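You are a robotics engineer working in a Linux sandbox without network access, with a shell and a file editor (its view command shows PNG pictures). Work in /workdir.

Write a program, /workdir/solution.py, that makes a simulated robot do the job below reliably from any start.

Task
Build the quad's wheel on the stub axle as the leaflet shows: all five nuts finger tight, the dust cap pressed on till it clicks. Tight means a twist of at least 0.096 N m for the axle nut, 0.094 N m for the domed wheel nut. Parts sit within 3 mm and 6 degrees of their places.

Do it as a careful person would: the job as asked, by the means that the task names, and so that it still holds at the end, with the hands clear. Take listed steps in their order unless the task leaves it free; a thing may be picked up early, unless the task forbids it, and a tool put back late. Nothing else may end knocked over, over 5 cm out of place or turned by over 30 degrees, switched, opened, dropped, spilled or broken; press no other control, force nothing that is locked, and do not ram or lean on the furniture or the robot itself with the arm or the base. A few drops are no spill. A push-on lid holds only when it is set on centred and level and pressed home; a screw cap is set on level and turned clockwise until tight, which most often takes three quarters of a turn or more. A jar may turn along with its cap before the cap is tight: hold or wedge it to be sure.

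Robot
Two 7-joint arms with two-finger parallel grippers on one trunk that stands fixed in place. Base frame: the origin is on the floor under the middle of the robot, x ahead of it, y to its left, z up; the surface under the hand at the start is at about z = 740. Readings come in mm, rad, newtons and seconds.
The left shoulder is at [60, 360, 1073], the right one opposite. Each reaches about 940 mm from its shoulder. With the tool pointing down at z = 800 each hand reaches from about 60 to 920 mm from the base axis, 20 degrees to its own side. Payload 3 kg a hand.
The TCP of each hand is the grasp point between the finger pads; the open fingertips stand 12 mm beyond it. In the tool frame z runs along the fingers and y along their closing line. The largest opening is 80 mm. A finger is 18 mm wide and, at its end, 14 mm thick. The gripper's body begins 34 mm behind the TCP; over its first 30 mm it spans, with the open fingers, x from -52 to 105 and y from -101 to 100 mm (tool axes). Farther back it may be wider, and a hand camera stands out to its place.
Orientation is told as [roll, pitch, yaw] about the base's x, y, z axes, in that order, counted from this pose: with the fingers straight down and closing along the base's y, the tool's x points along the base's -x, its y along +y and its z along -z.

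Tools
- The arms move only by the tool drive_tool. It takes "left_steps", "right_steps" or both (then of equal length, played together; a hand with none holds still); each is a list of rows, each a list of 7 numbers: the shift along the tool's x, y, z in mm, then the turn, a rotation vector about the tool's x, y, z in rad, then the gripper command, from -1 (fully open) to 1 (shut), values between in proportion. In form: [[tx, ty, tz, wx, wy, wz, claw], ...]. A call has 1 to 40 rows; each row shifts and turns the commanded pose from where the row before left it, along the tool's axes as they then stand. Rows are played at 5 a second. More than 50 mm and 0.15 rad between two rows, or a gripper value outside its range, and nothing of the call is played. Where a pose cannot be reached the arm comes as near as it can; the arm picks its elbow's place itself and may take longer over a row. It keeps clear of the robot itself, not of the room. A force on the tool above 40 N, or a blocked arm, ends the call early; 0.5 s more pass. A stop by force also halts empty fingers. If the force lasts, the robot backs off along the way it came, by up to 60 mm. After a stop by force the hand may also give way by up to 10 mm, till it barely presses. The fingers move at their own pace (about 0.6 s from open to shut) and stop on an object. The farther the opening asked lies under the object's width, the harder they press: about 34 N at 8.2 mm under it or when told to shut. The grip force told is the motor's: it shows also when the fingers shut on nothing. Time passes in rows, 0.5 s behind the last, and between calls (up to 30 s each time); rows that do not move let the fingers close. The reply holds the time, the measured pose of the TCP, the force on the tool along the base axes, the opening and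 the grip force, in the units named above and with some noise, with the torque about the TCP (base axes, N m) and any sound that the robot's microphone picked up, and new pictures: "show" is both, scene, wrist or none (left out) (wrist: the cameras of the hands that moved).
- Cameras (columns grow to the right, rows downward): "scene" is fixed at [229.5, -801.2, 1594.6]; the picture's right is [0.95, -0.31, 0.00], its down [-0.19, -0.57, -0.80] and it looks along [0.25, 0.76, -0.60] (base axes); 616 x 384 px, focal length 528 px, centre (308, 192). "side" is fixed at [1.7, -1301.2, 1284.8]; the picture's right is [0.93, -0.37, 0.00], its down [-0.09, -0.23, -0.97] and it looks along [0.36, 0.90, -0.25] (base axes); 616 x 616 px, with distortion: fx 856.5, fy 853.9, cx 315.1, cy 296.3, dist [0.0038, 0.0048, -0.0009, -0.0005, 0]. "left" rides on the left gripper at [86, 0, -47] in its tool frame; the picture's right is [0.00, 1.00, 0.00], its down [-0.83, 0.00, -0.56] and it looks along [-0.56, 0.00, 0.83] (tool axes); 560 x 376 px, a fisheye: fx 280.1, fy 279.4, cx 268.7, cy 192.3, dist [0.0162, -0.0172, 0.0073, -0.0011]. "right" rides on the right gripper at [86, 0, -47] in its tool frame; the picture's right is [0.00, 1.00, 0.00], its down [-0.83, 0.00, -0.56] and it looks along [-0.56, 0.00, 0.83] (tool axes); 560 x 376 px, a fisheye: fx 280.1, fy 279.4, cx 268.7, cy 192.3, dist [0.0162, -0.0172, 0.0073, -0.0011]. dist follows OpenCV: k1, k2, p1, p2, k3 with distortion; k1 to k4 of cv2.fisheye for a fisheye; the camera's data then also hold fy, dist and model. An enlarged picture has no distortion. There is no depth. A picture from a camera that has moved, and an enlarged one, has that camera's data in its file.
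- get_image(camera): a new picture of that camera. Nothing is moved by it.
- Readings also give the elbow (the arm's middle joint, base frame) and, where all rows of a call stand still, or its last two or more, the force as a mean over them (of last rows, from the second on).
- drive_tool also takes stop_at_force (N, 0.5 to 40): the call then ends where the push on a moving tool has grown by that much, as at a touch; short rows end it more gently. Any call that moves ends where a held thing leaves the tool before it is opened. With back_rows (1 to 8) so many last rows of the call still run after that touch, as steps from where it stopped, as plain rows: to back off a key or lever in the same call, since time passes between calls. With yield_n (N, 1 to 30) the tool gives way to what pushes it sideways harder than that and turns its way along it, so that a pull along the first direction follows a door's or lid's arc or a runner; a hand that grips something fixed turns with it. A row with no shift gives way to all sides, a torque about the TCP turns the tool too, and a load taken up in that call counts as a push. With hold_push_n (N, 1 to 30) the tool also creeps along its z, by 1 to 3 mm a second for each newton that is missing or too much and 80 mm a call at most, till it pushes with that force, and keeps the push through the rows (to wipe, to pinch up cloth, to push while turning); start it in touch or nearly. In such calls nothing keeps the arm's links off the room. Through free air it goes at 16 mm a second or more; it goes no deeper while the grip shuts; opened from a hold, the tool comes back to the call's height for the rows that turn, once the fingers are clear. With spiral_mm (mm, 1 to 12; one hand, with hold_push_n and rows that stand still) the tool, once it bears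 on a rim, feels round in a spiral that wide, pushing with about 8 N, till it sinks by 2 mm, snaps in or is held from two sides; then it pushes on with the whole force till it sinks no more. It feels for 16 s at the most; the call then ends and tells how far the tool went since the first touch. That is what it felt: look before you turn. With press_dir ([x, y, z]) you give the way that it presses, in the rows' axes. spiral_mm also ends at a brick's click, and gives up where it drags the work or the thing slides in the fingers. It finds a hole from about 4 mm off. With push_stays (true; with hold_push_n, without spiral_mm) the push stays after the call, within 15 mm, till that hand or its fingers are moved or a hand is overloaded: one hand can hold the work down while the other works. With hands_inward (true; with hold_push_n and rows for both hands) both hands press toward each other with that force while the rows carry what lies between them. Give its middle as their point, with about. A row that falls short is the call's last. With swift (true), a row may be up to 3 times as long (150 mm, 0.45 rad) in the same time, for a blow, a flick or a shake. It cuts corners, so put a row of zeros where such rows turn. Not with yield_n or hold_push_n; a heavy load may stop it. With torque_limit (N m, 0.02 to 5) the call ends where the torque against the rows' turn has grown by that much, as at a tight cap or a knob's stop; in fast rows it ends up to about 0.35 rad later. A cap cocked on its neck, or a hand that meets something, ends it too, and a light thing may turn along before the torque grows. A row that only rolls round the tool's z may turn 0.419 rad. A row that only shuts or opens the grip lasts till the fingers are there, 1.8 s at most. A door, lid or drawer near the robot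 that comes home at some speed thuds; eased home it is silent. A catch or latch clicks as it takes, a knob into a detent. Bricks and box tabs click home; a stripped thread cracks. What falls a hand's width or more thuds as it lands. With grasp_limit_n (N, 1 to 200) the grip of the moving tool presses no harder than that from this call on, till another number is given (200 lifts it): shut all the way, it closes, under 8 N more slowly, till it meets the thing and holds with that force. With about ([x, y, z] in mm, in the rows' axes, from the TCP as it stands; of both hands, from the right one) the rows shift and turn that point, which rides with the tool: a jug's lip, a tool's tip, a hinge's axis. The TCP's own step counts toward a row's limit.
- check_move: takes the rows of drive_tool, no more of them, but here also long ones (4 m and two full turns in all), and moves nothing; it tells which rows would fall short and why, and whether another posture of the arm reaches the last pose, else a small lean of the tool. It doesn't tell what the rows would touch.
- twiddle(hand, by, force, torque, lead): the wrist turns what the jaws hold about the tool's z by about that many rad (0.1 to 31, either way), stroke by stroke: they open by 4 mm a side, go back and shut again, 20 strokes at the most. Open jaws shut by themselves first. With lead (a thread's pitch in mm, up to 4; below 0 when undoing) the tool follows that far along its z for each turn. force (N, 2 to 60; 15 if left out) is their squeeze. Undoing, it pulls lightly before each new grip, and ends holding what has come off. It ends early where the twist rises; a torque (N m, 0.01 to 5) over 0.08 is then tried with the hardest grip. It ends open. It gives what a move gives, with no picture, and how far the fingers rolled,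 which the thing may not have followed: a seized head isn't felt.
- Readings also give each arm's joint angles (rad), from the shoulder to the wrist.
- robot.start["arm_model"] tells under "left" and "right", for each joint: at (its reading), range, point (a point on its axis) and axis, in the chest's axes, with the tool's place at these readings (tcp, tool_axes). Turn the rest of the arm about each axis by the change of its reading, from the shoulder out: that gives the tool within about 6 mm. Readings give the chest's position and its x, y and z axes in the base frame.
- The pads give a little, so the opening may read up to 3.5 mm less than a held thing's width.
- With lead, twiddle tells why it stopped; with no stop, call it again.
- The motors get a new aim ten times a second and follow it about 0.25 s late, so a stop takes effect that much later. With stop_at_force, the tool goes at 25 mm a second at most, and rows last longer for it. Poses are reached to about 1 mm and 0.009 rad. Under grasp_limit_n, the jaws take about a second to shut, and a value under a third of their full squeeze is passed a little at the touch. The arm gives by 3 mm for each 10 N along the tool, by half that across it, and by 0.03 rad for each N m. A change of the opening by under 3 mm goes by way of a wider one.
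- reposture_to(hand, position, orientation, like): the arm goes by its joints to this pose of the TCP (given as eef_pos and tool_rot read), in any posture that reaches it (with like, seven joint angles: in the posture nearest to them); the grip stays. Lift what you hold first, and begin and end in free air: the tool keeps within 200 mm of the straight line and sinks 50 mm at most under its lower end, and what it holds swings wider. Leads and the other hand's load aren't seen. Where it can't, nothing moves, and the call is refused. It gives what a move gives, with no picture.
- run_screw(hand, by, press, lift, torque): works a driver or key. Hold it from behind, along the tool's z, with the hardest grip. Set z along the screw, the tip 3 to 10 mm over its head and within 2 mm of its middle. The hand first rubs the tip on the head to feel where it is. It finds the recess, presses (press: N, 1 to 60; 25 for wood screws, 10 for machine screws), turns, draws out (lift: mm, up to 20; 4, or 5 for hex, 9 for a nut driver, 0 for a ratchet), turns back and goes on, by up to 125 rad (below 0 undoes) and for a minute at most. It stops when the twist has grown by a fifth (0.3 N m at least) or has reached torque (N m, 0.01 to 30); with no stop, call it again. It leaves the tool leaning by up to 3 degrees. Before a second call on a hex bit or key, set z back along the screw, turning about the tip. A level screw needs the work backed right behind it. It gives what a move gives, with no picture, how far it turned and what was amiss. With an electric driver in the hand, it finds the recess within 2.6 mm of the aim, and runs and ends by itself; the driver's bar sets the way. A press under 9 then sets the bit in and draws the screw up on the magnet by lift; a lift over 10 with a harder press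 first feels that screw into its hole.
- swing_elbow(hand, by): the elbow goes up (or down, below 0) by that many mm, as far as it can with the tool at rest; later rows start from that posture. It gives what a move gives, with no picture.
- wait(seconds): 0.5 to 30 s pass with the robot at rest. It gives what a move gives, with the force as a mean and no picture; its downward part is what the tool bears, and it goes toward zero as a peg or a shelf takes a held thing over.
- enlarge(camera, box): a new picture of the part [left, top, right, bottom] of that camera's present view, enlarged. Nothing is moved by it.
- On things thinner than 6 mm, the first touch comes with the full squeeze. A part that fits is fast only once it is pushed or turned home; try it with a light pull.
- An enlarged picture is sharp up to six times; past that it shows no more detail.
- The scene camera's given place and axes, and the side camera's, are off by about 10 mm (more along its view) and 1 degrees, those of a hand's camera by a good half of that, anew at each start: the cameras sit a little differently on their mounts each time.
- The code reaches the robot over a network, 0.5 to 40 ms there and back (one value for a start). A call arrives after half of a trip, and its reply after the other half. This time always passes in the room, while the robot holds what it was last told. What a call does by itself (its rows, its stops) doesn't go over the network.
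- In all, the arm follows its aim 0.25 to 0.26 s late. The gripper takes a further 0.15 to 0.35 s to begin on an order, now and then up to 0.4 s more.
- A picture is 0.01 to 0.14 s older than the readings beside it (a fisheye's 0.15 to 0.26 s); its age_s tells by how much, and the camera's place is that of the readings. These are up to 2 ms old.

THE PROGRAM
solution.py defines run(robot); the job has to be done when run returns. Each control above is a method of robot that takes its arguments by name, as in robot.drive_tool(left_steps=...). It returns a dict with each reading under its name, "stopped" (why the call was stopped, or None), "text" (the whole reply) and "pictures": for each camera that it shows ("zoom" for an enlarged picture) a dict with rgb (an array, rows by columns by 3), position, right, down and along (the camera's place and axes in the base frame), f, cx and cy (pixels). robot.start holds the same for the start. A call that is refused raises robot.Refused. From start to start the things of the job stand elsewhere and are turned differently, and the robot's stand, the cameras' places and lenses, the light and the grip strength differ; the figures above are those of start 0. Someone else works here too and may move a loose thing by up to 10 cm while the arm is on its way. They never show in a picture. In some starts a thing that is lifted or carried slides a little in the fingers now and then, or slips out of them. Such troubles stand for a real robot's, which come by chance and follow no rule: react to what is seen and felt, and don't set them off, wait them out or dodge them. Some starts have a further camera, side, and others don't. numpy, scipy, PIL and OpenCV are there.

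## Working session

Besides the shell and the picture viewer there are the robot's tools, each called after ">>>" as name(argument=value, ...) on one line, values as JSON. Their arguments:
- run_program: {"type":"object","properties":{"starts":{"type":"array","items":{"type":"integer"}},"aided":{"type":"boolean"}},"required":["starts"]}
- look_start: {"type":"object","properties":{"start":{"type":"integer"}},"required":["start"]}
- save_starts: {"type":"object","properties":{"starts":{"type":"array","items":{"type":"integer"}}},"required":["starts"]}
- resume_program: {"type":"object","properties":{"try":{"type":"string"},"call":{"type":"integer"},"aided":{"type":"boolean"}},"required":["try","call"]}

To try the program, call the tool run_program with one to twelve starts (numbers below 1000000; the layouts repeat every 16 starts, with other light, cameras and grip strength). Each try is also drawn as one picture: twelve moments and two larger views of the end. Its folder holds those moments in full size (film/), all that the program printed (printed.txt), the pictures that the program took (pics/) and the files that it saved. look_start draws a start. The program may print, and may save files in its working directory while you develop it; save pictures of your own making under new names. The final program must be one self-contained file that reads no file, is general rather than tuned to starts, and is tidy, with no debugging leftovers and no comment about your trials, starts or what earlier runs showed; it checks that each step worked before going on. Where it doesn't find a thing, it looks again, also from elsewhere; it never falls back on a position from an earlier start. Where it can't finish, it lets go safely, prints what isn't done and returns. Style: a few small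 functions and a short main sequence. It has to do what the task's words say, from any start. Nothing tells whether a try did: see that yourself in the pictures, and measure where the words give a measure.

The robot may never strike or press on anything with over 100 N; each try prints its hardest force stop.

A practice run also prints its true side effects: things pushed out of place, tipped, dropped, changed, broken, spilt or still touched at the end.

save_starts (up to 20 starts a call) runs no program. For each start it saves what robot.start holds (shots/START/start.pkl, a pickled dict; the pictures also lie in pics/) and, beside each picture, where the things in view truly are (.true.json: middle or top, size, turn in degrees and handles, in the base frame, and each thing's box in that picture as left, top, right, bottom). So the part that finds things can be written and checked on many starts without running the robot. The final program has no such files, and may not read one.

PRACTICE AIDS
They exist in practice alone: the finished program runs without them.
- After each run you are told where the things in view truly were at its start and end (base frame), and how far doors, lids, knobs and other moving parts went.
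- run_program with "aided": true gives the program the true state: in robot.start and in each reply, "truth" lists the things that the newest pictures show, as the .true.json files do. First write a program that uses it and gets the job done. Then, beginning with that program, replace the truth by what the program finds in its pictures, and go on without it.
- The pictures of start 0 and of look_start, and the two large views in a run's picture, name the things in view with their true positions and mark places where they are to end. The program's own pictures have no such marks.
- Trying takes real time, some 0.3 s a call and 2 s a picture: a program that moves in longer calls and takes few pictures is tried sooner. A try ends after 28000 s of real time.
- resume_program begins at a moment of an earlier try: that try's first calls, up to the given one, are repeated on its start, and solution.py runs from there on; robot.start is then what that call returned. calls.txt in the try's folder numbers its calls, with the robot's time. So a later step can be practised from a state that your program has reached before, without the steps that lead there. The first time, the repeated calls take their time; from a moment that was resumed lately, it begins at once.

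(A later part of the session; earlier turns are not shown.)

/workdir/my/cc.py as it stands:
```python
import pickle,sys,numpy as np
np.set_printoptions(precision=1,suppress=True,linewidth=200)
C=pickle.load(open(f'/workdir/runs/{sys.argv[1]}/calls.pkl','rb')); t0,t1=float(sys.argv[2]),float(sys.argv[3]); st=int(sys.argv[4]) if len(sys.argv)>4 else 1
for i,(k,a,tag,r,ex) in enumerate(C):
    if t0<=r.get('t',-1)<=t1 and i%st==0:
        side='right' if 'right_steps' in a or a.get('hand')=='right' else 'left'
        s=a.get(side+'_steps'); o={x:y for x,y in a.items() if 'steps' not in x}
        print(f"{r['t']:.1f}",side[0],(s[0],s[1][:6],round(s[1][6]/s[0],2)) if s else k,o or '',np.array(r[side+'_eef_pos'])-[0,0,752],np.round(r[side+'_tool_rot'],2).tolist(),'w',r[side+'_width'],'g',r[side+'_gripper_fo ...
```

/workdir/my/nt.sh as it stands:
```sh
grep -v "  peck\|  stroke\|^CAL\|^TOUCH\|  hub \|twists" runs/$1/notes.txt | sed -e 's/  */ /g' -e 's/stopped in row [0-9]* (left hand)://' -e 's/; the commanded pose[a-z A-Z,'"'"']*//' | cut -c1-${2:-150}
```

```bash
cd /workdir; sh my/nt.sh 041_start55 190 | grep -A12 -B2 "slipped" | head -30; echo; sh my/nt.sh 041_start105 190 | head -24; for s in 103 105 55 1; do grep -h "held wheel hub" runs/041_start$s/notes.txt | cut -c1-150; done
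```

```text
264 inspect distance tube [ 0.01 -0.01 -0.73] 0.83 True [('nce tube', [688.0, 245.0], 38.0, -57.0, 0), (' bearing', [688.0, 245.0], 28.0, -159.0, 0)]
272 hover wheel hub left [688.03 -77.01 739.8 ] [-0.25 0.77 -0.03] 0.88 lean 0.00
282 TROUBLE the wheel hub slipped out of the fingers  the held thing left the tool[688.5 -78. 893.2]
316 survey: missing [] []
355 cocked? [615.02 196.22 745.09 0.07 1. 0.05] 0.52 [('s collar', [688.0, 245.0], 20.0, 50.0, 0), ('nce tube', [688.0, 245.0], 38.0, -57.0, 0), (' bearing', [688.0, 245.0], 28.0, -159.0, 0)
392 hover wheel hub left [689.77 -77.73 739.8 ] [-0.39 0.39 -0.01] 0.83 lean 0.01
407 held wheel hub [ 0.36 -0.27 -0. ] 0.0 0.71 w 73.0 [689.22 246.3 105.4 ] [([690.0, 246.0], 106.0, 0)]
424 sunk [-0. 0.25 -0.1 ] [ 0.1 0.1 -2.5]
429 inspect wheel hub [-0.67 -0.02 -0.53] 0.85 True [(' bearing', [688.0, 245.0], 28.0, -161.0, 0), ('heel hub', [687.0, 245.0], 28.0, -45.0, 0)]
435 inspect wheel hub [-0.67 -0.09 -0.72] 0.85 True [(' bearing', [688.0, 245.0], 28.0, -161.0, 0), ('heel hub', [687.0, 245.0], 28.0, -45.0, 0)]
443 hover wheel hub left [687.76 244.98 767.08] [ 0.51 0.17 -0. ] 0.69 lean 0.01
458 TROUBLE dropped [689.9 246.2 922.6]
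490 leaning wheel hub [687.6 245.4 816.6] [687.89 246.51 766.62 -0.01 0.02 0. ] 0.94 [('s collar', [688.0, 245.0], 20.0, 48.0, 0), ('nce tube', [688.0, 245.0], 38.0, -52.0, 0), (' bearing', 
490 survey: missing ['wheel hub'] []
524 inspect wheel hub [ 0.03 0.98 -0.89] 0.8 True [(' bearing', [688.0, 245.0], 28.0, -165.0, 0), ('heel hub', [688.0, 246.0], 28.0, -45.0, 0)]

99 survey: missing [] []
99 ferry brass collar [892.01 251.72] to [570.03 164.1 ] gap 16.7
133 hover brass collar left [892.38 251.7 740.1 ] [ 0.37 -0.02 0. ] 0.98 lean 0.30
170 hover brass collar left [569.46 164.82 740.1 ] [-0.56 0.73 0. ] 0.99 lean 0.00
182 held brass collar [2.78 0.13 0.01] 0.0 0.52 w 20.0 [738.83 245.67 104.2 ] []
182 TROUBLE the brass collar has slid in the fingers [739.1 245.5 857.5]
200 inspect brass collar [-0. 0.03 -5.55] 0.39 False []
204 inspect brass collar [ 0.24 0.35 -2.21] 0.37 False []
204 cocked? None 0 []
212 hover brass collar left [569.54 164.43 740.1 ] [ 0.07 -0.39 0. ] 0.98 lean 0.00
227 held brass collar [ 2.63 -0.18 -0.01] 0.0 0.66 w 19.8 [737.89 245.54 104.7 ] []
227 TROUBLE the brass collar has slid in the fingers [737.5 245.7 857.8]
245 inspect brass collar [-0.74 0.03 -3.09] 0.38 False []
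249 inspect brass collar [ 0.2 -0.06 -3.45] 0.37 True []
249 cocked? None 0 []
258 hover brass collar left [569.19 164.55 740.1 ] [-0.35 0.12 0. ] 0.99 lean 0.00
271 held brass collar [ 1.23 -0.73 0. ] 0.0 0.62 w 20.2 [738.57 245.4 104.6 ] []
280 sunk [-0.24 0.55 -0.7 ] [-0.3 -0.9 0. ]
286 inspect brass collar [-0.2 0.18 -0.18] 0.74 True []
294 hover wheel bearing left [634.12 274.62 740.1 ] [ 0.24 -0.18 0. ] 0.95 lean 0.01
312 held wheel bearing [ 0.38 -0.14 0. ] 0.0 0.86 w 30.7 [737.94 244.41 105.2 ] []
321 sunk [ 0.32 0.12 -1.6 ] [ 0.4 0.4 -0.7]
327 inspect wheel bearing [-0.32 -0.28 -0.27] 0.88 True []
336 hover distance tube left [696.09 -40.64 740.1 ] [-0. 0.21 0. ] 0.88 lean 0.01
351 held wheel hub [0.35 0.02 0.  ] -0.01 0.82 w 73.4 [687.69 245.59 105.2 ] [([688.0, 246.0], 104.0, 1)]
433 held wheel hub [-0.56 -0.32 -0.  ] 0.01 0.71 w 73.1 [738.61 244.6  104.6 ] []
407 held wheel hub [ 0.36 -0.27 -0.  ] 0.0 0.71 w 73.0 [689.22 246.3  105.4 ] [([690.0, 246.0], 106.0, 0)]
279 held wheel hub [-0.2   0.52 -0.  ] 0.01 0.89 w 73.3 [537.8  245.07 106.4 ] []
```

```bash
cd /workdir && ls && wc -l src/* && grep -n "HUB" src/d_parts.py | head -20 && cat mkfinal.sh && python3 my/cc.py 041_start103 490 510 | cut -c1-220 | head -40
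```

```text
mk.sh
mkfinal.sh
my
pics
runs
shots
solution.py
src
src_022
src_025
src_026
src_028
src_029
src_037
start0
  242 src/a_core.py
  118 src/c_plate.py
  278 src/d_parts.py
  281 src/e_bench.py
  262 src/f_work.py
  321 src/g_build.py
 1502 total
68:HUB = Kind("wheel hub", 1, 43, 53, [ring(42.7, 35, 60), ring(16.3, 44.5), ring(20.8, 44.5), four_rings(3, 53.1)],
83:KINDS = [TYRE, LOWER_RIM, UPPER_RIM, HUB, BEARING, CAP, COLLAR, AXLE_NUT, TUBE, DOMED_NUT]
cd /workdir; cat src/*.py | grep -v "# dev$" > solution.py; python3 -c "import solution"; awk 'length>120{print "LONG", NR}' solution.py; wc -l solution.py
491.5 l (6, [-1.71, 111.84, -0.51, 0.0, -0.0, 0.0], -1.0)  [732.  290.3 139.5] [-0.01, 0.0, -0.34] w 79.9 g 0.0 F [0.3, -1.5, -0.6] T 0.02 
494.1 l (1, [-0.0, -0.17, -23.6, -0.0, 0.0, 0.0], -1.0)  [732.1 291.3 163.7] [-0.01, 0.0, -0.34] w 79.9 g 0.1 F [0.2, -1.4, 0.8] T 0.0 
495.0 l (2, [0.0, 0.0, 0.0, 0.0, 0.0, 0.0], -1.0)  [731.9 291.4 163.4] [-0.01, 0.0, -0.34] w 79.9 g 0.0 F [-0.8, 0.1, -0.4] T 0.02 
496.4 l reposture_to {'hand': 'left', 'position': [688.0310958127188, 245.48617748875873, 915.1], 'orientation': [0.0, 0.0, 0.07260756130468696], 'like': [0.5683333889563479, 0.45111495272563085, -0.3879488195992654, 1.8
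497.1 l (1, [-0.55, 0.22, 0.1, -0.0, 0.01, -0.0], -1.0)  [688.2 245.6 162.9] [0.0, 0.01, 0.07] w 79.9 g 0.1 F [-0.2, 0.0, -0.2] T 0.01 
498.8 l (6, [-0.9, 0.14, 59.25, 0.0, -0.01, -0.0], -1.0)  [688.8 245.9 104.7] [0.0, -0.0, 0.08] w 79.9 g 0.0 F [-0.1, 0.2, 0.1] T -0.02 
499.9 l (2, [-0.01, -0.06, 18.55, 0.0, 0.0, 0.0], -1.0)  [689.1 245.8  85.8] [0.0, -0.0, 0.08] w 79.9 g 0.0 F [-0.2, -0.2, 0.1] T -0.01 
500.8 l (2, [0.14, 0.03, 7.15, -0.0, 0.0, -0.0], -1.0) {'stop_at_force': 5} [688.9 245.8  78.3] [0.0, -0.0, 0.08] w 79.9 g 0.0 F [-0.3, 0.8, 0.6] T -0.02 
502.6 l (4, [0.05, 0.02, 13.65, -0.0, 0.0, -0.0], -1.0) {'stop_at_force': 5} [688.8 244.7  63.3] [-0.0, 0.0, 0.08] w 79.9 g 0.1 F [-0.3, 0.3, 0.9] T -0.01 stopped in row 4 (left hand): the force on the tool changed by as
504.5 l (7, [0.5, -0.3, -99.8, 0.0, 0.0, -0.0], -1.0)  [686.8 246.9 163.4] [-0.0, 0.0, 0.08] w 79.9 g 0.1 F [0.2, -0.2, 0.3] T 0.04 
507.3 l reposture_to {'hand': 'left', 'position': [360.0, 420.0, 1090.0], 'orientation': [0.0, 0.0, 0.0], 'like': [-0.19745968296617633, -0.8067420749580457, 0.0, 2.7280580883306027, 0.0, 1.2202766402172365, -0.197459682
```

```bash
cd /workdir && cat src/a_core.py src/c_plate.py
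```

```text
"""Builds the quad's wheel on its stub axle, guided by the wrist cameras and the force readings.

Lengths are in mm, angles in rad, forces in N. Places are in the base frame.
"""
from contextlib import suppress
from dataclasses import dataclass, replace
from functools import lru_cache

import cv2
import numpy as np
from scipy import ndimage, signal
from scipy.optimize import least_squares
from scipy.spatial.transform import Rotation

TURN = 2 * np.pi
UP = np.array([0.0, 0.0, 1.0])
DOWN = np.diag([-1.0, 1.0, -1.0])               # tool axes with the fingers straight down
UPPER_ARM, FOREARM = 326.6, 392.8
TIP = 12.0                                      # the fingertips beyond the TCP
LENS = np.array([86.0, 0.0, -47.0])             # the wrist camera's place, in tool axes
LENS_AXES = np.array([[0, 1, 0], [-0.8265, 0, -0.5629], [-0.5629, 0, 0.8265]]).T
LENS_PITCH = 0.598                              # the angle between its view and the fingers


class Trouble(Exception):
    """A step did not work."""


def rot(vector):
    return cv2.Rodrigues(np.array(vector, float))[0]


def heading(angle):
    return np.array([np.cos(angle), np.sin(angle), 0.0])


def attitude(yaw, lean=(0, 0, 0)):
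    """Tool axes for a turn about the vertical and then a lean (a level rotation vector)."""
    return rot(lean) @ rot(yaw * UP) @ DOWN


def lean_to(direction, angle):
    """The lean that swings the fingertips by `angle` toward the compass `direction`."""
    return angle * np.cross(heading(direction), UP)


def nearest(angle, to, period):
    return to + (angle - to + period / 2) % period - period / 2


def apart(a, b):
    return float(np.hypot(a[0] - b[0], a[1] - b[1]))


# ---------------------------------------------------------------- pictures and hands

class View:
    """An enlarged wrist picture with the pose it was taken from."""

    def __init__(self, picture, hand):
        self.rgb, self.f = picture["rgb"], picture["f"]
        self.centre = np.array([picture["cx"], picture["cy"]])
        axes = np.array([picture["right"], picture["down"], picture["along"]]).T
        self.R = Rotation.from_matrix(axes @ LENS_AXES.T).as_matrix()
        self.tcp, self.width, self.error = hand.tcp, hand.width, hand.error
        self.table_shade, self.axle = hand.table_shade, None    # the axle is noted where it can hide a part
        self.soft = cv2.GaussianBlur(self.rgb.astype(np.float32), (0, 0), 1.0)
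        self.log = cv2.GaussianBlur(np.log(self.rgb.astype(np.float32) + 25), (0, 0), 0.8)

    def pose(self):
        """The lens's place and axes, corrected by the calibrated mounting error."""
        R = rot([*self.error[6:] / 1000, 0]) @ self.R
        return self.tcp + R @ (LENS + self.error[:3]), R @ LENS_AXES @ rot(self.error[3:6] / 1000)

    def project(self, points):
        place, axes = self.pose()
        seen = (points - place) @ axes
        return self.centre + self.f * seen[..., :2] / np.maximum(seen[..., 2:], 1e-3)

    def holds(self, points):
        return (abs(self.project(points) - np.array(self.rgb.shape[1::-1]) / 2) < len(self.rgb) / 2 - 3).all(-1)

    def sample(self, image, points, outside=0):
        """The values of `image` at a two-dimensional array of points in the room."""
        pixel = np.clip(self.project(points), -9, 9999).astype(np.float32)
        return cv2.remap(image, pixel[..., 0], pixel[..., 1], cv2.INTER_LINEAR, borderValue=[outside] * 4)


class Hand:
    def __init__(self, robot, side):
        self.robot, self.side, self.sign = robot, side, 1 if side == "left" else -1
        self.shoulder = np.add(robot.start["chest position"], robot.start["arm_model"][side]["point"][0])
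        self.error = np.zeros(8)                # camera shift and turn, tilt of the pose readings
        self.table_shade = None                 # the table's colour in this hand's camera
        self.home = np.array([360.0, 420.0, 1090.0] if side == "left" else [330.0, -400.0, 1090.0])
        self.claw, self.load, self.heard = -1.0, None, ""
        self.read(robot.start)

    def read(self, reply):
        self.tcp = np.array(reply[self.side + "_eef_pos"], float)
        self.R = Rotation.from_euler("xyz", reply[self.side + "_tool_rot"]).as_matrix() @ DOWN
        self.force = np.array(reply[self.side + "_ft_force"])
        self.twist = reply[self.side + "_wrist_torque"][2]      # what resists a clockwise turn, in N m
        self.width, self.joints = reply[self.side + "_width"], np.array(reply[self.side + "_joint angles"])
        self.heard += str(reply.get("heard", ""))
        swing = np.cross(-UP, self.R[:, 2])
        self.lean = swing / np.sinc(np.arccos(min(1.0, -self.R[2, 2])) / np.pi)
        level = rot(-self.lean) @ self.R @ DOWN
        wrist = self.bearing(self.tcp) + self.sign * self.joints[6]
        self.yaw = nearest(np.arctan2(level[1, 0], level[0, 0]), wrist, TURN)
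        return reply

    def bearing(self, place):
        return np.arctan2(place[1] - self.shoulder[1], place[0] - self.shoulder[0])

    def flip_way(self, place):
        """The direction in which the fingers can lean far over at a place: outward if it is far off, else inward."""
        return self.bearing(place) + np.pi * (apart(place, self.shoulder) < 680)

    def wrist(self, tcp, lean):
        """The wrist joint's place from the shoulder."""
        along = attitude(0, lean)[:, 2]
        flange = tcp - 207 * along - self.shoulder
        inward = (flange[:2] @ along[:2]) * along - flange * [1, 1, 0]
        return flange + 88 * inward / np.linalg.norm(inward)

    def reaches(self, tcp, yaw=None, lean=(0, 0, 0), spare=8):
        """Whether a pose keeps the joints off their ends; at an end the arm would swing its elbow out."""
        if not 250 < np.linalg.norm(self.wrist(tcp, lean)) < UPPER_ARM + FOREARM - spare:
            return False
        *_, pitch, roll = self.posture(tcp, self.bearing(tcp) if yaw is None else yaw, lean, 0)
        return pitch > -0.38 and -3.4 < roll < 1.8

    def posture(self, tcp, yaw, lean, tuck):
        """Joint angles for a pose, with the elbow upright or tucked in by `tuck`."""
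        wrist, bearing = self.wrist(tcp, lean), self.bearing(tcp)
        bend = np.arccos(min(1, (wrist @ wrist - UPPER_ARM ** 2 - FOREARM ** 2) / (2 * UPPER_ARM * FOREARM)))
        upper = np.arctan2(wrist @ heading(bearing), wrist[2]) - np.angle(UPPER_ARM + FOREARM * np.exp(1j * bend))
        last = np.pi - np.dot(lean, lean_to(bearing, 1)) - upper - bend - 0.212
        upright = [-self.sign * bearing, upper - 0.255, 0, bend + 0.467, 0, last, self.sign * (yaw - bearing)]
        return upright + tuck * np.array([1, 0, -1, 0, 0.7, 0, -0.5])

    def drive(self, rows, **options):
        """Plays the rows; tells whether they were stopped."""
        for first in range(0, len(rows), 40):
            steps = [[*map(float, row), self.claw] for row in rows[first:first + 40]]
            stopped = self.read(self.robot.drive_tool(**{self.side + "_steps": steps}, **options))["stopped"]
            if self.load:
                self.load.place = self.tcp
                if abs(self.width - self.load.width) > 3:
                    name, self.load = self.load.kind.name, None
                    raise Trouble(f"the {name} slipped out of the fingers")
            if stopped:
                return True
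        return False

    def move(self, tcp, yaw=None, lean=(0, 0, 0), step=40, rest=1, **options):
        """Goes straight to a pose; tells whether it was stopped."""
        start = np.r_[self.tcp, self.yaw, self.lean]
        way = np.r_[tcp, self.yaw if yaw is None else yaw, lean] - start
        count = int(max(np.linalg.norm(way[:3]) / step, (abs(way[3]) + np.linalg.norm(way[4:])) / 0.14)) + 1
        rows, R = [], self.R
        for done in range(1, count + 1):
            pose = start + way * done / count
            after = attitude(pose[3], pose[4:])
            rows.append([*R.T @ way[:3] / count, *Rotation.from_matrix(R.T @ after).as_rotvec()])
            R = after
        return self.drive(rows + [[0] * 6] * rest, **options)

    def go(self, tcp, yaw=None, lean=(0, 0, 0), step=40, rest=1):
        """A move through free air. A fast one may outrun the joints, so it is tried again more slowly."""
        for pace in (step, step / 3):
            if not self.move(tcp, yaw, lean, pace, rest):
                return
            if np.linalg.norm(self.force) > 15:
                break
        raise Trouble(f"the {self.side} arm was stopped on its way")

    def rise(self, z, step=30):
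        if z > self.tcp[2] + 2:
            self.go([*self.tcp[:2], z], lean=self.lean, step=step, rest=0)

    def lower(self, tcp, force, lean=(0, 0, 0), step=4):
        """Goes down to a place in short stages that keep it in line; tells whether a touch ended it."""
        yaw = self.yaw
        return any(self.move([*(self.tcp[:2] + tcp[:2]) / 2, z], yaw, lean, step, rest=0, stop_at_force=force)
                   for z in np.arange(tcp[2], self.tcp[2] - 1, 14)[::-1])

    def roll(self, yaw, **options):
        """Rolls the upright hand quickly to a yaw; tells whether it was stopped."""
        count = int(abs(self.yaw - yaw) / 0.41) + 1
        return self.drive([[0, 0, 0, 0, 0, (self.yaw - yaw) / count]] * count, **options)

    def trim(self, tcp, yaw=None, lean=(0, 0, 0), within=0.45):
        """Nudges the hand until the readings show it at the pose, or something bars the way."""
        yaw = self.yaw if yaw is None else yaw
        for _ in range(8):
            miss = tcp - self.tcp
            there = max(np.hypot(*miss[:2]), abs(miss[2])) < within and abs(yaw - self.yaw) < 0.012
            if there or self.force @ miss < -10 * np.linalg.norm(miss):
                break
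            self.move(self.tcp + 0.65 * miss, yaw, lean)

    def grip(self, width):
        self.claw, self.load = float(np.clip(1 - width / 40, -1, 1)), None
        self.drive([[0] * 6] * 2)

    def swing(self, tcp, yaw, lean=(0, 0, 0), tuck=0.0):
        """Moves the empty hand on high by its joints, which keeps the elbow from straying toward the wall."""
        angles = Rotation.from_matrix(attitude(yaw, lean) @ DOWN).as_euler("xyz")
        try:
            reply = self.robot.reposture_to(hand=self.side, position=tcp.tolist(), orientation=angles.tolist(),
                                            like=self.posture(tcp, yaw, lean, tuck).tolist())
        except self.robot.Refused as refusal:
            NOTES.append(f"REFUSED {refusal} {tcp} {yaw} {lean}")  # dev
            return self.go(tcp, yaw, lean, step=25)
        if self.read(reply)["stopped"]:
            raise Trouble(f"the {self.side} arm was stopped on its way")

    def look(self, place, radius):
        """An enlarged picture of the surroundings of a place."""
        seen = ((place - self.tcp) @ self.R - LENS - self.error[:3]) @ LENS_AXES
        off = np.hypot(seen[0], seen[1])
        middle = (269, 192) + 280 * np.arctan2(off, seen[2]) * seen[:2] / max(off, 1e-6)
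        half = int(np.clip(280 * np.arctan2(radius, np.linalg.norm(seen)), 45, 188))
        left, top = np.clip(middle - half, 0, (560 - 2 * half, 376 - 2 * half)).astype(int).tolist()
        reply = self.robot.enlarge(camera=self.side, box=[left, top, left + 2 * half, top + 2 * half])
        return View(reply["pictures"]["zoom"], self)

    def camera_pose(self, place, distance, turn, tilt):
        """The pose that looks at a place, turned from the arm's bearing and leaning outward by `tilt`."""
        yaw, lean = self.bearing(place) + self.sign * turn, lean_to(self.bearing(place), tilt)
        return place - attitude(yaw, lean) @ (LENS + distance * LENS_AXES[:, 2]), yaw, lean

    def point_camera(self, place, distance, turn=0.0, tilt=0.0):
        """Goes to that pose if it is in reach; tells whether it is."""
        pose = self.camera_pose(place, distance, turn, tilt)
        if self.reaches(*pose, spare=15):
            self.swing(*pose)
            self.drive([[0] * 6] * 2)
        return self.reaches(*pose, spare=15)


# ---------------------------------------------------------------- the axle's plate, and calibration on it

TABLE = 740.0                                   # the table's height, roughly
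PLATE_TOP, SCREW_TOP, AXLE_TIP = 10.0, 13.3, 84.3       # heights above the table
CALIBRATION_POSES = [                           # distance, turn from the arm's bearing, lean outward
    (220, 1.4, 0.3), (230, 0.7, -0.45), (400, 0.5, 0.2), (215, 0, 0), (380, 0, 0.25), (400, -0.5, 0.2),
    (230, -1.5, -0.3), (300, -2.2, 0.2), (220, -3.1, 0.5)]


def level_grid(middle, half, step):
    """Points of a level square round `middle`; rows run along x."""
    offsets = np.arange(-half, half + step / 2, step)
    x, y = np.meshgrid(offsets, offsets, indexing="ij")
    return middle + np.stack([x, y, 0 * x], -1)


def find_plate(hand, table):
    """Roughly where the blue square plate is: x, y, the table's height and its turn."""
    for x, y in ((620, 250), (520, 100), (720, 100), (520, 350)):
        middle = np.array([x, y, table + 12.0])
        hand.point_camera(middle, 340, 0, -0.4)
        grid = level_grid(middle, 300, 2)
        view = hand.look(middle, 400)
        red, green, blue = np.moveaxis(view.sample(view.log, grid), -1, 0)
        mask = ndimage.binary_opening((blue > green + 0.08) & (blue > red + 0.15), iterations=2)
        blobs, count = ndimage.label(ndimage.binary_fill_holes(mask))
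        for blob in range(1, count + 1):
            centre, sides, turn = cv2.minAreaRect(grid[blobs == blob][:, :2].astype(np.float32))
            if 98 < min(sides) and max(sides) < 124 and 4 * np.sum(blobs == blob) > 0.6 * np.prod(sides):
                return np.array([*centre, table, np.radians(turn)])
    raise Trouble("the axle's plate was not found")


def plate_screws(plate):
    corners = [heading(plate[3] + np.pi / 4 + k * np.pi / 2) for k in range(4)]
    return plate[:3] + SCREW_TOP * UP + 44 * np.sqrt(2) * np.array(corners)


def screw_pixel(view, screw, turn, search):
    """Where the picture shows the cross of a screw head near `screw`, and how well it matches."""
    step = 0.2
    along, across, _ = np.moveaxis(abs(level_grid(np.zeros(3), 3, step) @ rot(turn * UP)), -1, 0)
    slots = (np.minimum(along, across) < 0.5) & (np.maximum(along, across) < 2.6)
    cross = cv2.GaussianBlur(1 - slots.astype(np.float32), (0, 0), 1.2)
    patch = view.sample(view.rgb, level_grid(screw, search + 3, step)).astype(np.float32).sum(2)
    match = cv2.matchTemplate(patch, cross, cv2.TM_CCOEFF_NORMED)
    i, j = np.add(np.unravel_index(match[1:-1, 1:-1].argmax(), match[1:-1, 1:-1].shape), 1)
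    peak = np.array([i + summit(*match[i - 1:i + 2, j]), j + summit(*match[i, j - 1:j + 2])])
    return view.project(screw + [*(peak * step - search), 0]), match[i, j]


def summit(before, top, after):
    """The offset of a parabola's peak from the middle one of three samples."""
    return np.clip(0.5 * (before - after) / (before - 2 * top + after - 1e-9), -1, 1)


def table_shade(views):
    pixels = np.log(np.vstack([view.soft[::8, ::8].reshape(-1, 3) for view in views]) + 5)
    return np.median(pixels[2 * pixels[:, 1] > pixels[:, 0] + pixels[:, 2] + 0.2], 0)


def look_at_plate(hand, plate):
    """Pictures of the plate from many sides."""
    middle = plate[:3] + 30 * UP
    views = [hand.look(middle, 95) for pose in CALIBRATION_POSES if hand.point_camera(middle, *pose)]
    hand.table_shade = table_shade(views)
    return views


def calibrate(hand, views, plate, free=()):
    """Fits the camera's mounting error and the plate's `free` numbers to its screws; returns the plate's place."""
    start, free = np.r_[hand.error, plate], [*range(8), *(8 + i for i in free)]
    spread, fitted = np.array([6, 6, 6, 9, 9, 9, 2, 2, 10, 10, 10, 0.1])[free], start.copy()

    def misses(change):
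        fitted[free] = start[free] + change * spread
        screws = plate_screws(fitted[8:])
        for view in views:
            view.error = fitted[:8]
        return np.concatenate([view.project(screws[k]) - pixel for view, k, pixel in seen] + [0.4 * change])

    change, seen = np.zeros(len(free)), []
    for search in (20, 8, 3):
        found = [(view, k, *screw_pixel(view, screw, fitted[11], search))
                 for view in views for k, screw in enumerate(plate_screws(fitted[8:]))]
        seen = [(view, k, pixel) for view, k, pixel, match in found if match > 0.55]
        change = least_squares(misses, change, loss="cauchy", f_scale=search / 4).x
    close = np.sum(abs(misses(change)[:-len(free)]) < 1.5) / 2
    NOTES.append(f"CAL {hand.side} {fitted} {len(views)} {len(seen)} {close} {misses(change)[:-12].std():.2f}")  # dev
    if close < 7:
        raise Trouble(f"the {hand.side} camera could not be calibrated")
    hand.error = fitted[:8]
    return fitted[8:]


def feel_table(hand, plate):
    """The table's height, from a touch on the axle's tip."""
    tip = plate[:3] + (AXLE_TIP + TIP) * UP
    hand.grip(0)
    hand.swing(tip + 70 * UP, hand.bearing(tip))
    hand.go(tip + 7 * UP, step=20)
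    if not hand.lower(tip - 7 * UP, 3, step=0.7):
        raise Trouble("the axle was not felt where it was seen")
    height = hand.tcp[2] - TIP - AXLE_TIP
    NOTES.append(f"TOUCH {height:.2f} {hand.force}")  # dev
    hand.rise(tip[2] + 80)
    return height


def locate_plate(hand):
    """The plate's place and turn; the hand's camera is calibrated on the way."""
    plate = find_plate(hand, TABLE)
    views = look_at_plate(hand, plate)
    plate = calibrate(hand, views, plate, free=(0, 1, 2, 3))
    plate[2] = feel_table(hand, plate)
    return calibrate(hand, views, plate, free=(0, 1, 3))
```

```bash
cd /workdir && cat src/d_parts.py
```

```text
# ---------------------------------------------------------------- the parts and how they look

STUD_CIRCLE = 33.0


def ring(radius, z, count=40, at=(0, 0), facing=0):
    """Edge points as rows of place, tangent and the side from which they show (zero: from all sides)."""
    angle = np.linspace(0, TURN, count, endpoint=False)
    cos, sin, zero = np.cos(angle), np.sin(angle), 0 * angle
    return np.stack([at[0] + radius * cos, at[1] + radius * sin, zero + z, -sin, cos, zero,
                     facing * cos, facing * sin, zero], 1)


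def four_rings(radius, z):
    return np.vstack([ring(radius, z, 16, STUD_CIRCLE * heading(k * np.pi / 2)) for k in range(4)])


def hexagon(across, z, facing=0):
    flats = np.repeat(ring(across / 2, z, 6, facing=facing), 7, axis=0)
    flats[:, :3] += flats[:, 3:6] * np.tile(np.linspace(-0.24, 0.24, 7) * across, 6)[:, None]
    return flats


def sides(start, end, x=0):
    """A straight edge between two points given as y and z, and its mirror image."""
    ys, zs = np.linspace(start, end, round(apart(start, end)) + 2)[1:-1].T
    return np.array([(x, side * y, z, 0, side * (end[0] - start[0]), end[1] - start[1], 0, 0, 0)
                     for y, z in zip(ys, zs) for side in (-1, 1)])


@dataclass(eq=False)
class Kind:
    name: str
    count: int
    radius: float
    height: float
    edges: list
    colour: tuple                               # its name, and the radius and height where it shows
    width: float                                # the opening at which the fingers meet it
    tips: float                                 # the fingertips above its underside when it is held
    period: float = 0.0                         # the turn after which it looks the same (0: round)
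    inside: bool = False                        # held by spreading the fingers in its bore
    becomes: "Kind" = None                      # of a fallen part: what a quarter turn makes of it

    def upright(self):
        return self.becomes.upright() if self.becomes else self

    def rings(self):
        return [edges for edges in self.edges if np.ptp(np.hypot(*edges[:, :2].T)) < 2]


def on_its_side(kind, height, period, edges):
    """A part that lies with its underside toward y; the edges are given as if it stood."""
    edges = (np.vstack(edges).reshape(-1, 3)[:, [1, 2, 0]] * (1, -1, 1)).reshape(-1, 9)
    edges[:, :3] += (0, kind.height / 2, height / 2)
    return Kind(kind.name, kind.count, np.hypot(kind.height, height) / 2, height, [edges], (kind.colour[0], 3, height),
                2 * kind.radius, max(2, height / 2 - 6), period, becomes=kind)


COLLAR = Kind("brass collar", 1, 11, 8, [ring(11, 7.4), ring(6.4, 7.4), ring(11, 0.1, facing=1)],
              ("brass", 8.7, 8), 22, 1.5)
BEARING = Kind("wheel bearing", 2, 16, 10,
               [ring(13.45, 9.75), ring(8.9, 9.75), ring(15.9, 9.7), ring(15.8, 0.2, facing=1)],
               ("red", 11.2, 9.8), 32, 5)
TUBE = Kind("distance tube", 1, 9, 20, [ring(8.95, 19.6), ring(6.45, 19.6), ring(8.9, 0.3, facing=1)],
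            ("steel", 7.7, 20), 18, 6)
HUB = Kind("wheel hub", 1, 43, 53, [ring(42.7, 35, 60), ring(16.3, 44.5), ring(20.8, 44.5), four_rings(3, 53.1)],
           ("steel", 39, 35), 70, 36.5, np.pi / 2)      # held by two opposite studs
AXLE_NUT = Kind("axle nut", 1, 10.5, 10, [hexagon(17, 10), ring(5.33, 10), ring(10.45, 1.8, facing=1)],
                ("steel", 7, 10), 17, 5.5, np.pi / 3)
LOWER_RIM = Kind("lower rim half", 1, 64, 22,
                 [ring(21.45, 22.2), ring(50.8, 20.7, facing=1), four_rings(4.65, 22.2), ring(63.8, 0.2, facing=1)],
                 ("red", 43, 22), 14, 17.5, np.pi / 2, True)
TYRE = Kind("tyre", 1, 109, 58, [ring(51.7, 45.4, 80), ring(51.7, 11.4, 80, facing=-1)],
            ("black", 80, 56), 75, 33, 0, True)
UPPER_RIM = Kind("upper rim half", 1, 64, 22, [ring(64, 22, 60), ring(49.45, 22), ring(21.2, 1), four_rings(4.5, 1.5)],
                 ("red", 57, 22), 68, 6, np.pi / 2, True)
DOMED_NUT = Kind("domed nut", 4, 7.5, 28, [ring(3, 28, 24), hexagon(13, 22, 1), hexagon(13, 0, 1)],
                 ("steel", 2, 28), 13, 16, np.pi / 3)
CAP = Kind("dust cap", 1, 16, 26, [ring(15.9, 21), ring(15.9, 0.3, facing=1)],
           ("black", 13, 24), 32, 12)
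KINDS = [TYRE, LOWER_RIM, UPPER_RIM, HUB, BEARING, CAP, COLLAR, AXLE_NUT, TUBE, DOMED_NUT]
NUTS = [AXLE_NUT, DOMED_NUT]

LYING_TUBE = on_its_side(TUBE, 18, np.pi, [ring(9, 0.2, facing=1), ring(9, 19.8, facing=1), sides((9, 0), (9, 20))])
LYING_NUT = on_its_side(DOMED_NUT, 13, TURN, [
    hexagon(13, 0, 1), hexagon(13, 22, 1), sides((7.5, 0), (7.5, 22)), sides((3.75, 0), (3.75, 22), 6.5),
    sides((6.2, 23), (4.9, 26.2)), sides((4.9, 26.2), (2, 28.4))])
LYING_CAP = on_its_side(CAP, 32, TURN, [ring(15.9, 0.3, facing=1), sides((15.9, 0), (15.9, 21)),
                                        sides((14, 23), (4, 26))])
UPTURNED_CAP = replace(CAP, edges=[ring(15.9, 25.8), ring(12.9, 25.8), ring(15.9, 5, facing=1)], becomes=LYING_CAP)
STANDING, LYING = KINDS + [UPTURNED_CAP], [LYING_TUBE, LYING_NUT, LYING_CAP]


def axes_of(pose):
    """A part's axes. Its pose is the middle of its underside, its turn, and two numbers of a lean."""
    return rot([pose[4], pose[5], 0]) @ rot(pose[3] * UP)


def placed(edges, pose):
    """Places, tangents and facings of edge points."""
    R = axes_of(pose)
    return pose[:3] + edges[:, :3] @ R.T, edges[:, 3:6] @ R.T, edges[:, 6:] @ R.T


def showing(view, edges, pose):
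    """Those edge points that face the camera and are not behind a finger or the axle."""
    places, _, facings = placed(edges, pose)
    rays = view.pose()[0] - places
    rays /= np.linalg.norm(rays, axis=1)[:, None]
    faces = (np.sum(facings * rays, 1) > 0.15) | ~facings.any(1)
    sight = places[:, None] + np.arange(0, 60.0)[:, None] * rays[:, None]
    x, y, z = np.moveaxis((sight - view.tcp) @ view.R, -1, 0)
    depth = abs(y) - view.width / 2
    hidden = (abs(x) < 10) & (z < TIP + 1) & (depth > -0.5) & (depth < 15 + 0.6 * np.clip(-z - 5, 0, 20))
    if view.axle is not None:
        x, y, z = np.moveaxis(sight - view.axle, -1, 0)
        hidden |= (np.hypot(x, y) < 5.2) & (z < AXLE_TIP)
    return edges[faces & ~hidden.any(1)]


def nearby_edges(view, places, tangents, reach):
    """For each point the strongest edge within `reach` pixels: its pixel, its normal, and whether there is one."""
    pixels = view.project(places)
    normals = (view.project(places + 0.1 * tangents) - pixels)[:, ::-1] * (1, -1)
    normals /= np.linalg.norm(normals, axis=1)[:, None] + 1e-12
    offsets = np.arange(-reach - 1, reach + 1.01, 0.5)
    line = np.clip(pixels[:, None] + offsets[:, None] * normals[:, None], -9, 9999).astype(np.float32)
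    profile = cv2.remap(view.log, line[..., 0], line[..., 1], cv2.INTER_LINEAR, borderMode=cv2.BORDER_REPLICATE)
    slope = np.linalg.norm(profile[:, 2:] - profile[:, :-2], axis=2)
    best, row = slope[:, 1:-1].argmax(1) + 1, np.arange(len(pixels))
    before, top, after = slope[row, best - 1], slope[row, best], slope[row, best + 1]
    found = (top >= np.maximum(before, after)) & (top > 0.03) & view.holds(places)
    return pixels + (offsets[best + 1] + 0.5 * summit(before, top, after))[:, None] * normals, normals, found


def edge_misses(view, kind, pose, free, reach):
    """Pixels from the part's edges to the picture's, their slopes by the `free` numbers, and the edges sought."""
    edges = showing(view, np.vstack(kind.edges), pose)
    span = max(1.5, round(reach * view.f / np.linalg.norm(pose[:3] - view.pose()[0])))
    if len(edges) < 10:
        return np.zeros(0), np.zeros((0, len(free))), 10
    pixels, normals, found = nearby_edges(view, *placed(edges, pose)[:2], span)
    now, *nudged = [np.sum((view.project(placed(edges, pose + nudge)[0]) - pixels) * normals, 1)[found] / span
                    for nudge in [0, *1e-3 * np.eye(6)[free]]]
    return now, (nudged - now).T * 1e3, len(edges)


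def fit(views, kind, pose, free=(0, 1, 3), reach=2.0):
    """Adjusts the `free` numbers of a pose to the pictures' edges; returns it with the share of edges found."""
    pose, free = np.array(pose, float), [i for i in free if i != 3 or kind.period]
    for span in (reach, reach / 2, 0.6, 0.4, 0.3):
        misses, slopes, sought = zip(*(edge_misses(view, kind, pose, free, span) for view in views))
        misses, slopes, change = np.concatenate(misses), np.vstack(slopes), np.zeros(len(free))
        for _ in range(8):
            weighted = slopes.T / (1 + (4 * (misses + slopes @ change)) ** 2)
            change = -np.linalg.solve(weighted @ slopes + 0.003 * np.eye(len(free)), weighted @ misses)
        pose[free] += change
    return pose, len(misses) / sum(sought)


def colours(view, points):
    """For each colour, at which of a two-dimensional array of points the picture shows it."""
    seen = view.sample(view.soft, points)
    shade = np.log(seen + 5) - view.table_shade
    red, green, blue = np.moveaxis(shade, -1, 0)
    bright = shade.mean(-1)
    found = dict(table=np.linalg.norm(shade - bright[..., None], axis=-1) < 0.085, red=red - green > 0.6,
                 brass=(green - blue > 0.2) & (red - green < 0.6) & (red > green),
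                 tape=(green - blue > 0.35) & (red - green < 0.5), plate=blue - green > 0.3)
    found["black"] = (bright < -0.45) & ~(found["table"] | found["red"] | found["brass"])
    found["steel"] = ~(found["red"] | found["brass"])
    found["brass"] |= (seen[..., :2].min(-1) > 235) & ~found["table"]      # a glint has no colour
    return {name: where & view.holds(points) for name, where in found.items()}


def colour_share(view, kind, place):
    """How much of the part's colour shows where it should, if the part is at this place."""
    colour, radius, z = kind.colour
    return colours(view, place + ring(radius, z)[None, :, :3])[colour].mean()


def stands_alone(view, kind, place):
    """Whether the part's colour shows at a place, with bare table or plate round it."""
    around = colours(view, place + ring(kind.radius + 10, 0)[None, :, :3])
    return colour_share(view, kind, place) > 0.55 and np.mean(around["table"] | around["tape"] | around["plate"]) > 0.3


def is_hollow(view, place):
    """Whether the cap at this place shows its dark inside within a lighter rim."""
    rim, inside = (view.sample(view.log, place + ring(radius, CAP.height)[None, :, :3]).mean() for radius in (14.4, 11))
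    return rim - inside > 0.27


def edge_field(image):
    """An image's edges as complex numbers: up to 1 in size, with twice their normal's angle."""
    field = np.sum((cv2.Scharr(image, -1, 0, 1) + 1j * cv2.Scharr(image, -1, 1, 0)) ** 2, 2) / 32 ** 2
    return field / (abs(field) + 0.04 ** 2)


def ring_scores(view, kind, grid, step):
    """How well the picture's edges run like the rings of the part, if it stands at each point of a grid."""
    x, y, _ = np.moveaxis(level_grid(np.zeros(3), (kind.radius // step + 2) * step, step), -1, 0)
    scores = []
    for edges in kind.rings():
        if edges[0, 2] > kind.height / 2:
            band = np.exp(-((np.hypot(x, y) - np.hypot(*edges[:, :2].T).mean()) / step) ** 2)
            kernel = band / band.sum() * np.exp(-2j * np.arctan2(y, x))
            field = edge_field(view.sample(view.log, grid + edges[0, 2] * UP))
            scores.append(signal.fftconvolve(field, kernel, "same").real)
    return np.mean(scores, 0)


def outline_scores(view, kind, grid, step, turns):
    """How well they run like the edges of the part, if it lies at each point of the grid; a map for each turn."""
    edges = np.array([edge for edge in kind.edges[0] if edge[2] > 0.4 * kind.height])
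    heights, level = np.unique(np.round(edges[:, 2] / 2) * 2, return_inverse=True)
    fields = np.array([ndimage.gaussian_filter(edge_field(view.sample(view.log, grid + z * UP)), 0.6)
                       for z in heights], "complex64")
    seen = colours(view, grid + kind.height * UP)
    solid = seen[kind.colour[0]] & ~seen["table"] & ~seen["plate"]
    lit = ndimage.uniform_filter(1.0 * (solid & (seen["black"] == (kind is LYING_CAP))), 4)     # no mere shadow
    i, j = np.nonzero(ndimage.binary_erosion(solid, iterations=2))
    scores = np.zeros((len(turns), *grid.shape[:2]))
    for score, turn in zip(scores, turns):
        places, tangents, _ = placed(edges, np.array([0, 0, 0, turn, 0, 0]))
        di, dj, _ = np.round(places / step).astype(int).T
        wanted = -np.exp(-2j * np.arctan2(tangents[:, 1], tangents[:, 0])).astype("complex64")
        cells = (i * len(grid) + j)[:, None] + (level * len(grid) + di) * len(grid) + dj
        crown = np.round((kind.becomes.height / 2 - 3.5) * heading(turn - np.pi / 2) / step) @ (len(grid), 1, 0)
        score[i, j] = (0.85 * (fields.take(cells, mode="wrap") @ wanted).real / len(edges)
                       + 0.15 * lit.take(i * len(grid) + j + int(crown), mode="wrap"))
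    return scores


def best_fit(views, kind, place, lean=(0, 0), **options):
    """The best fit near a place, over all turns of the part."""
    turns = np.arange(0, kind.period, 2.5 / min(kind.radius, STUD_CIRCLE)) if kind.period else [0]
    return max((fit(views, kind, [*place, turn, *lean], **options) for turn in turns), key=lambda found: found[1])


def sightings(view, kind, middle, half):
    """Poses and scores of what looks like this kind of part, resting within `half` of `middle` and at its height."""
    step, turns, found = max(0.8, kind.radius / 50), np.arange(0, kind.period, np.pi / 24), []
    grid = level_grid(middle, half + kind.radius + 2 * step, step)
    maps = outline_scores(view, kind, grid, step, turns) if kind in LYING else ring_scores(view, kind, grid, step)[None]
    score = maps.max(0)
    peaks = (score == ndimage.maximum_filter(score, 7)) & (score > 0.25) & (abs(grid - middle).max(2) <= half)
    for i, j in np.argwhere(peaks)[np.argsort(-score[peaks])]:
        if all(apart(grid[i, j], pose) > kind.radius / 2 for pose, _ in found) and stands_alone(view, kind, grid[i, j]):
            pose, share = (fit([view], kind, [*grid[i, j], turns[maps[:, i, j].argmax()], 0, 0], reach=1.5)
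                           if kind in LYING else best_fit([view], kind, grid[i, j], reach=1.5))
            found.append((pose, (score[i, j] + 2 * share) / 3))
            DBG.append((score[i, j], share))  # dev
            if len(found) > 2 * kind.count + 2:
                break
    return found


def leaning_sighting(views, kind, middle):
    """The best pose and its score for a large part that is tipped, or propped up on other things, near a place."""
    rings, shifts = replace(kind, edges=kind.rings(), period=0), level_grid(middle, 70, 3.5).reshape(-1, 1, 3) - middle
    leans = [lean for lean in level_grid(np.zeros(3), 1, 0.125).reshape(-1, 3) if np.hypot(*lean[:2]) < 1.02]
    poses = [np.r_[middle + z * UP - rot(lean)[:, 2] * kind.height / 2, 0, lean[:2]]
             for z in range(20, 125, 12) for lean in leans]
    scores = np.zeros((len(poses), len(shifts)))
    for view in views:
        field = ndimage.gaussian_filter(edge_field(view.log), 1.5 * view.f / np.linalg.norm(middle - view.pose()[0]))
        field = np.dstack([field.real, field.imag]).astype(np.float32)
        for score, pose in zip(scores, poses):
            places, tangents, _ = placed(showing(view, np.vstack(rings.edges)[::4], pose), pose)
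            wanted = -np.exp(-2j * np.arctan2(*(view.project(places + tangents) - view.project(places)).T))
            score += (view.sample(field, places + shifts).view("complex64")[..., 0] @ wanted).real
    guesses = [poses[k] + np.r_[shifts[scores[k].argmax(), 0], 0, 0, 0] for k in np.argsort(-scores.max(1))[:40]]
    pose, _ = max((fit(views, rings, guess, range(6), 4) for guess in guesses), key=lambda found: found[1])
    return best_fit(views, kind, pose[:3], pose[4:], free=range(6))
DBG = []  # dev
```

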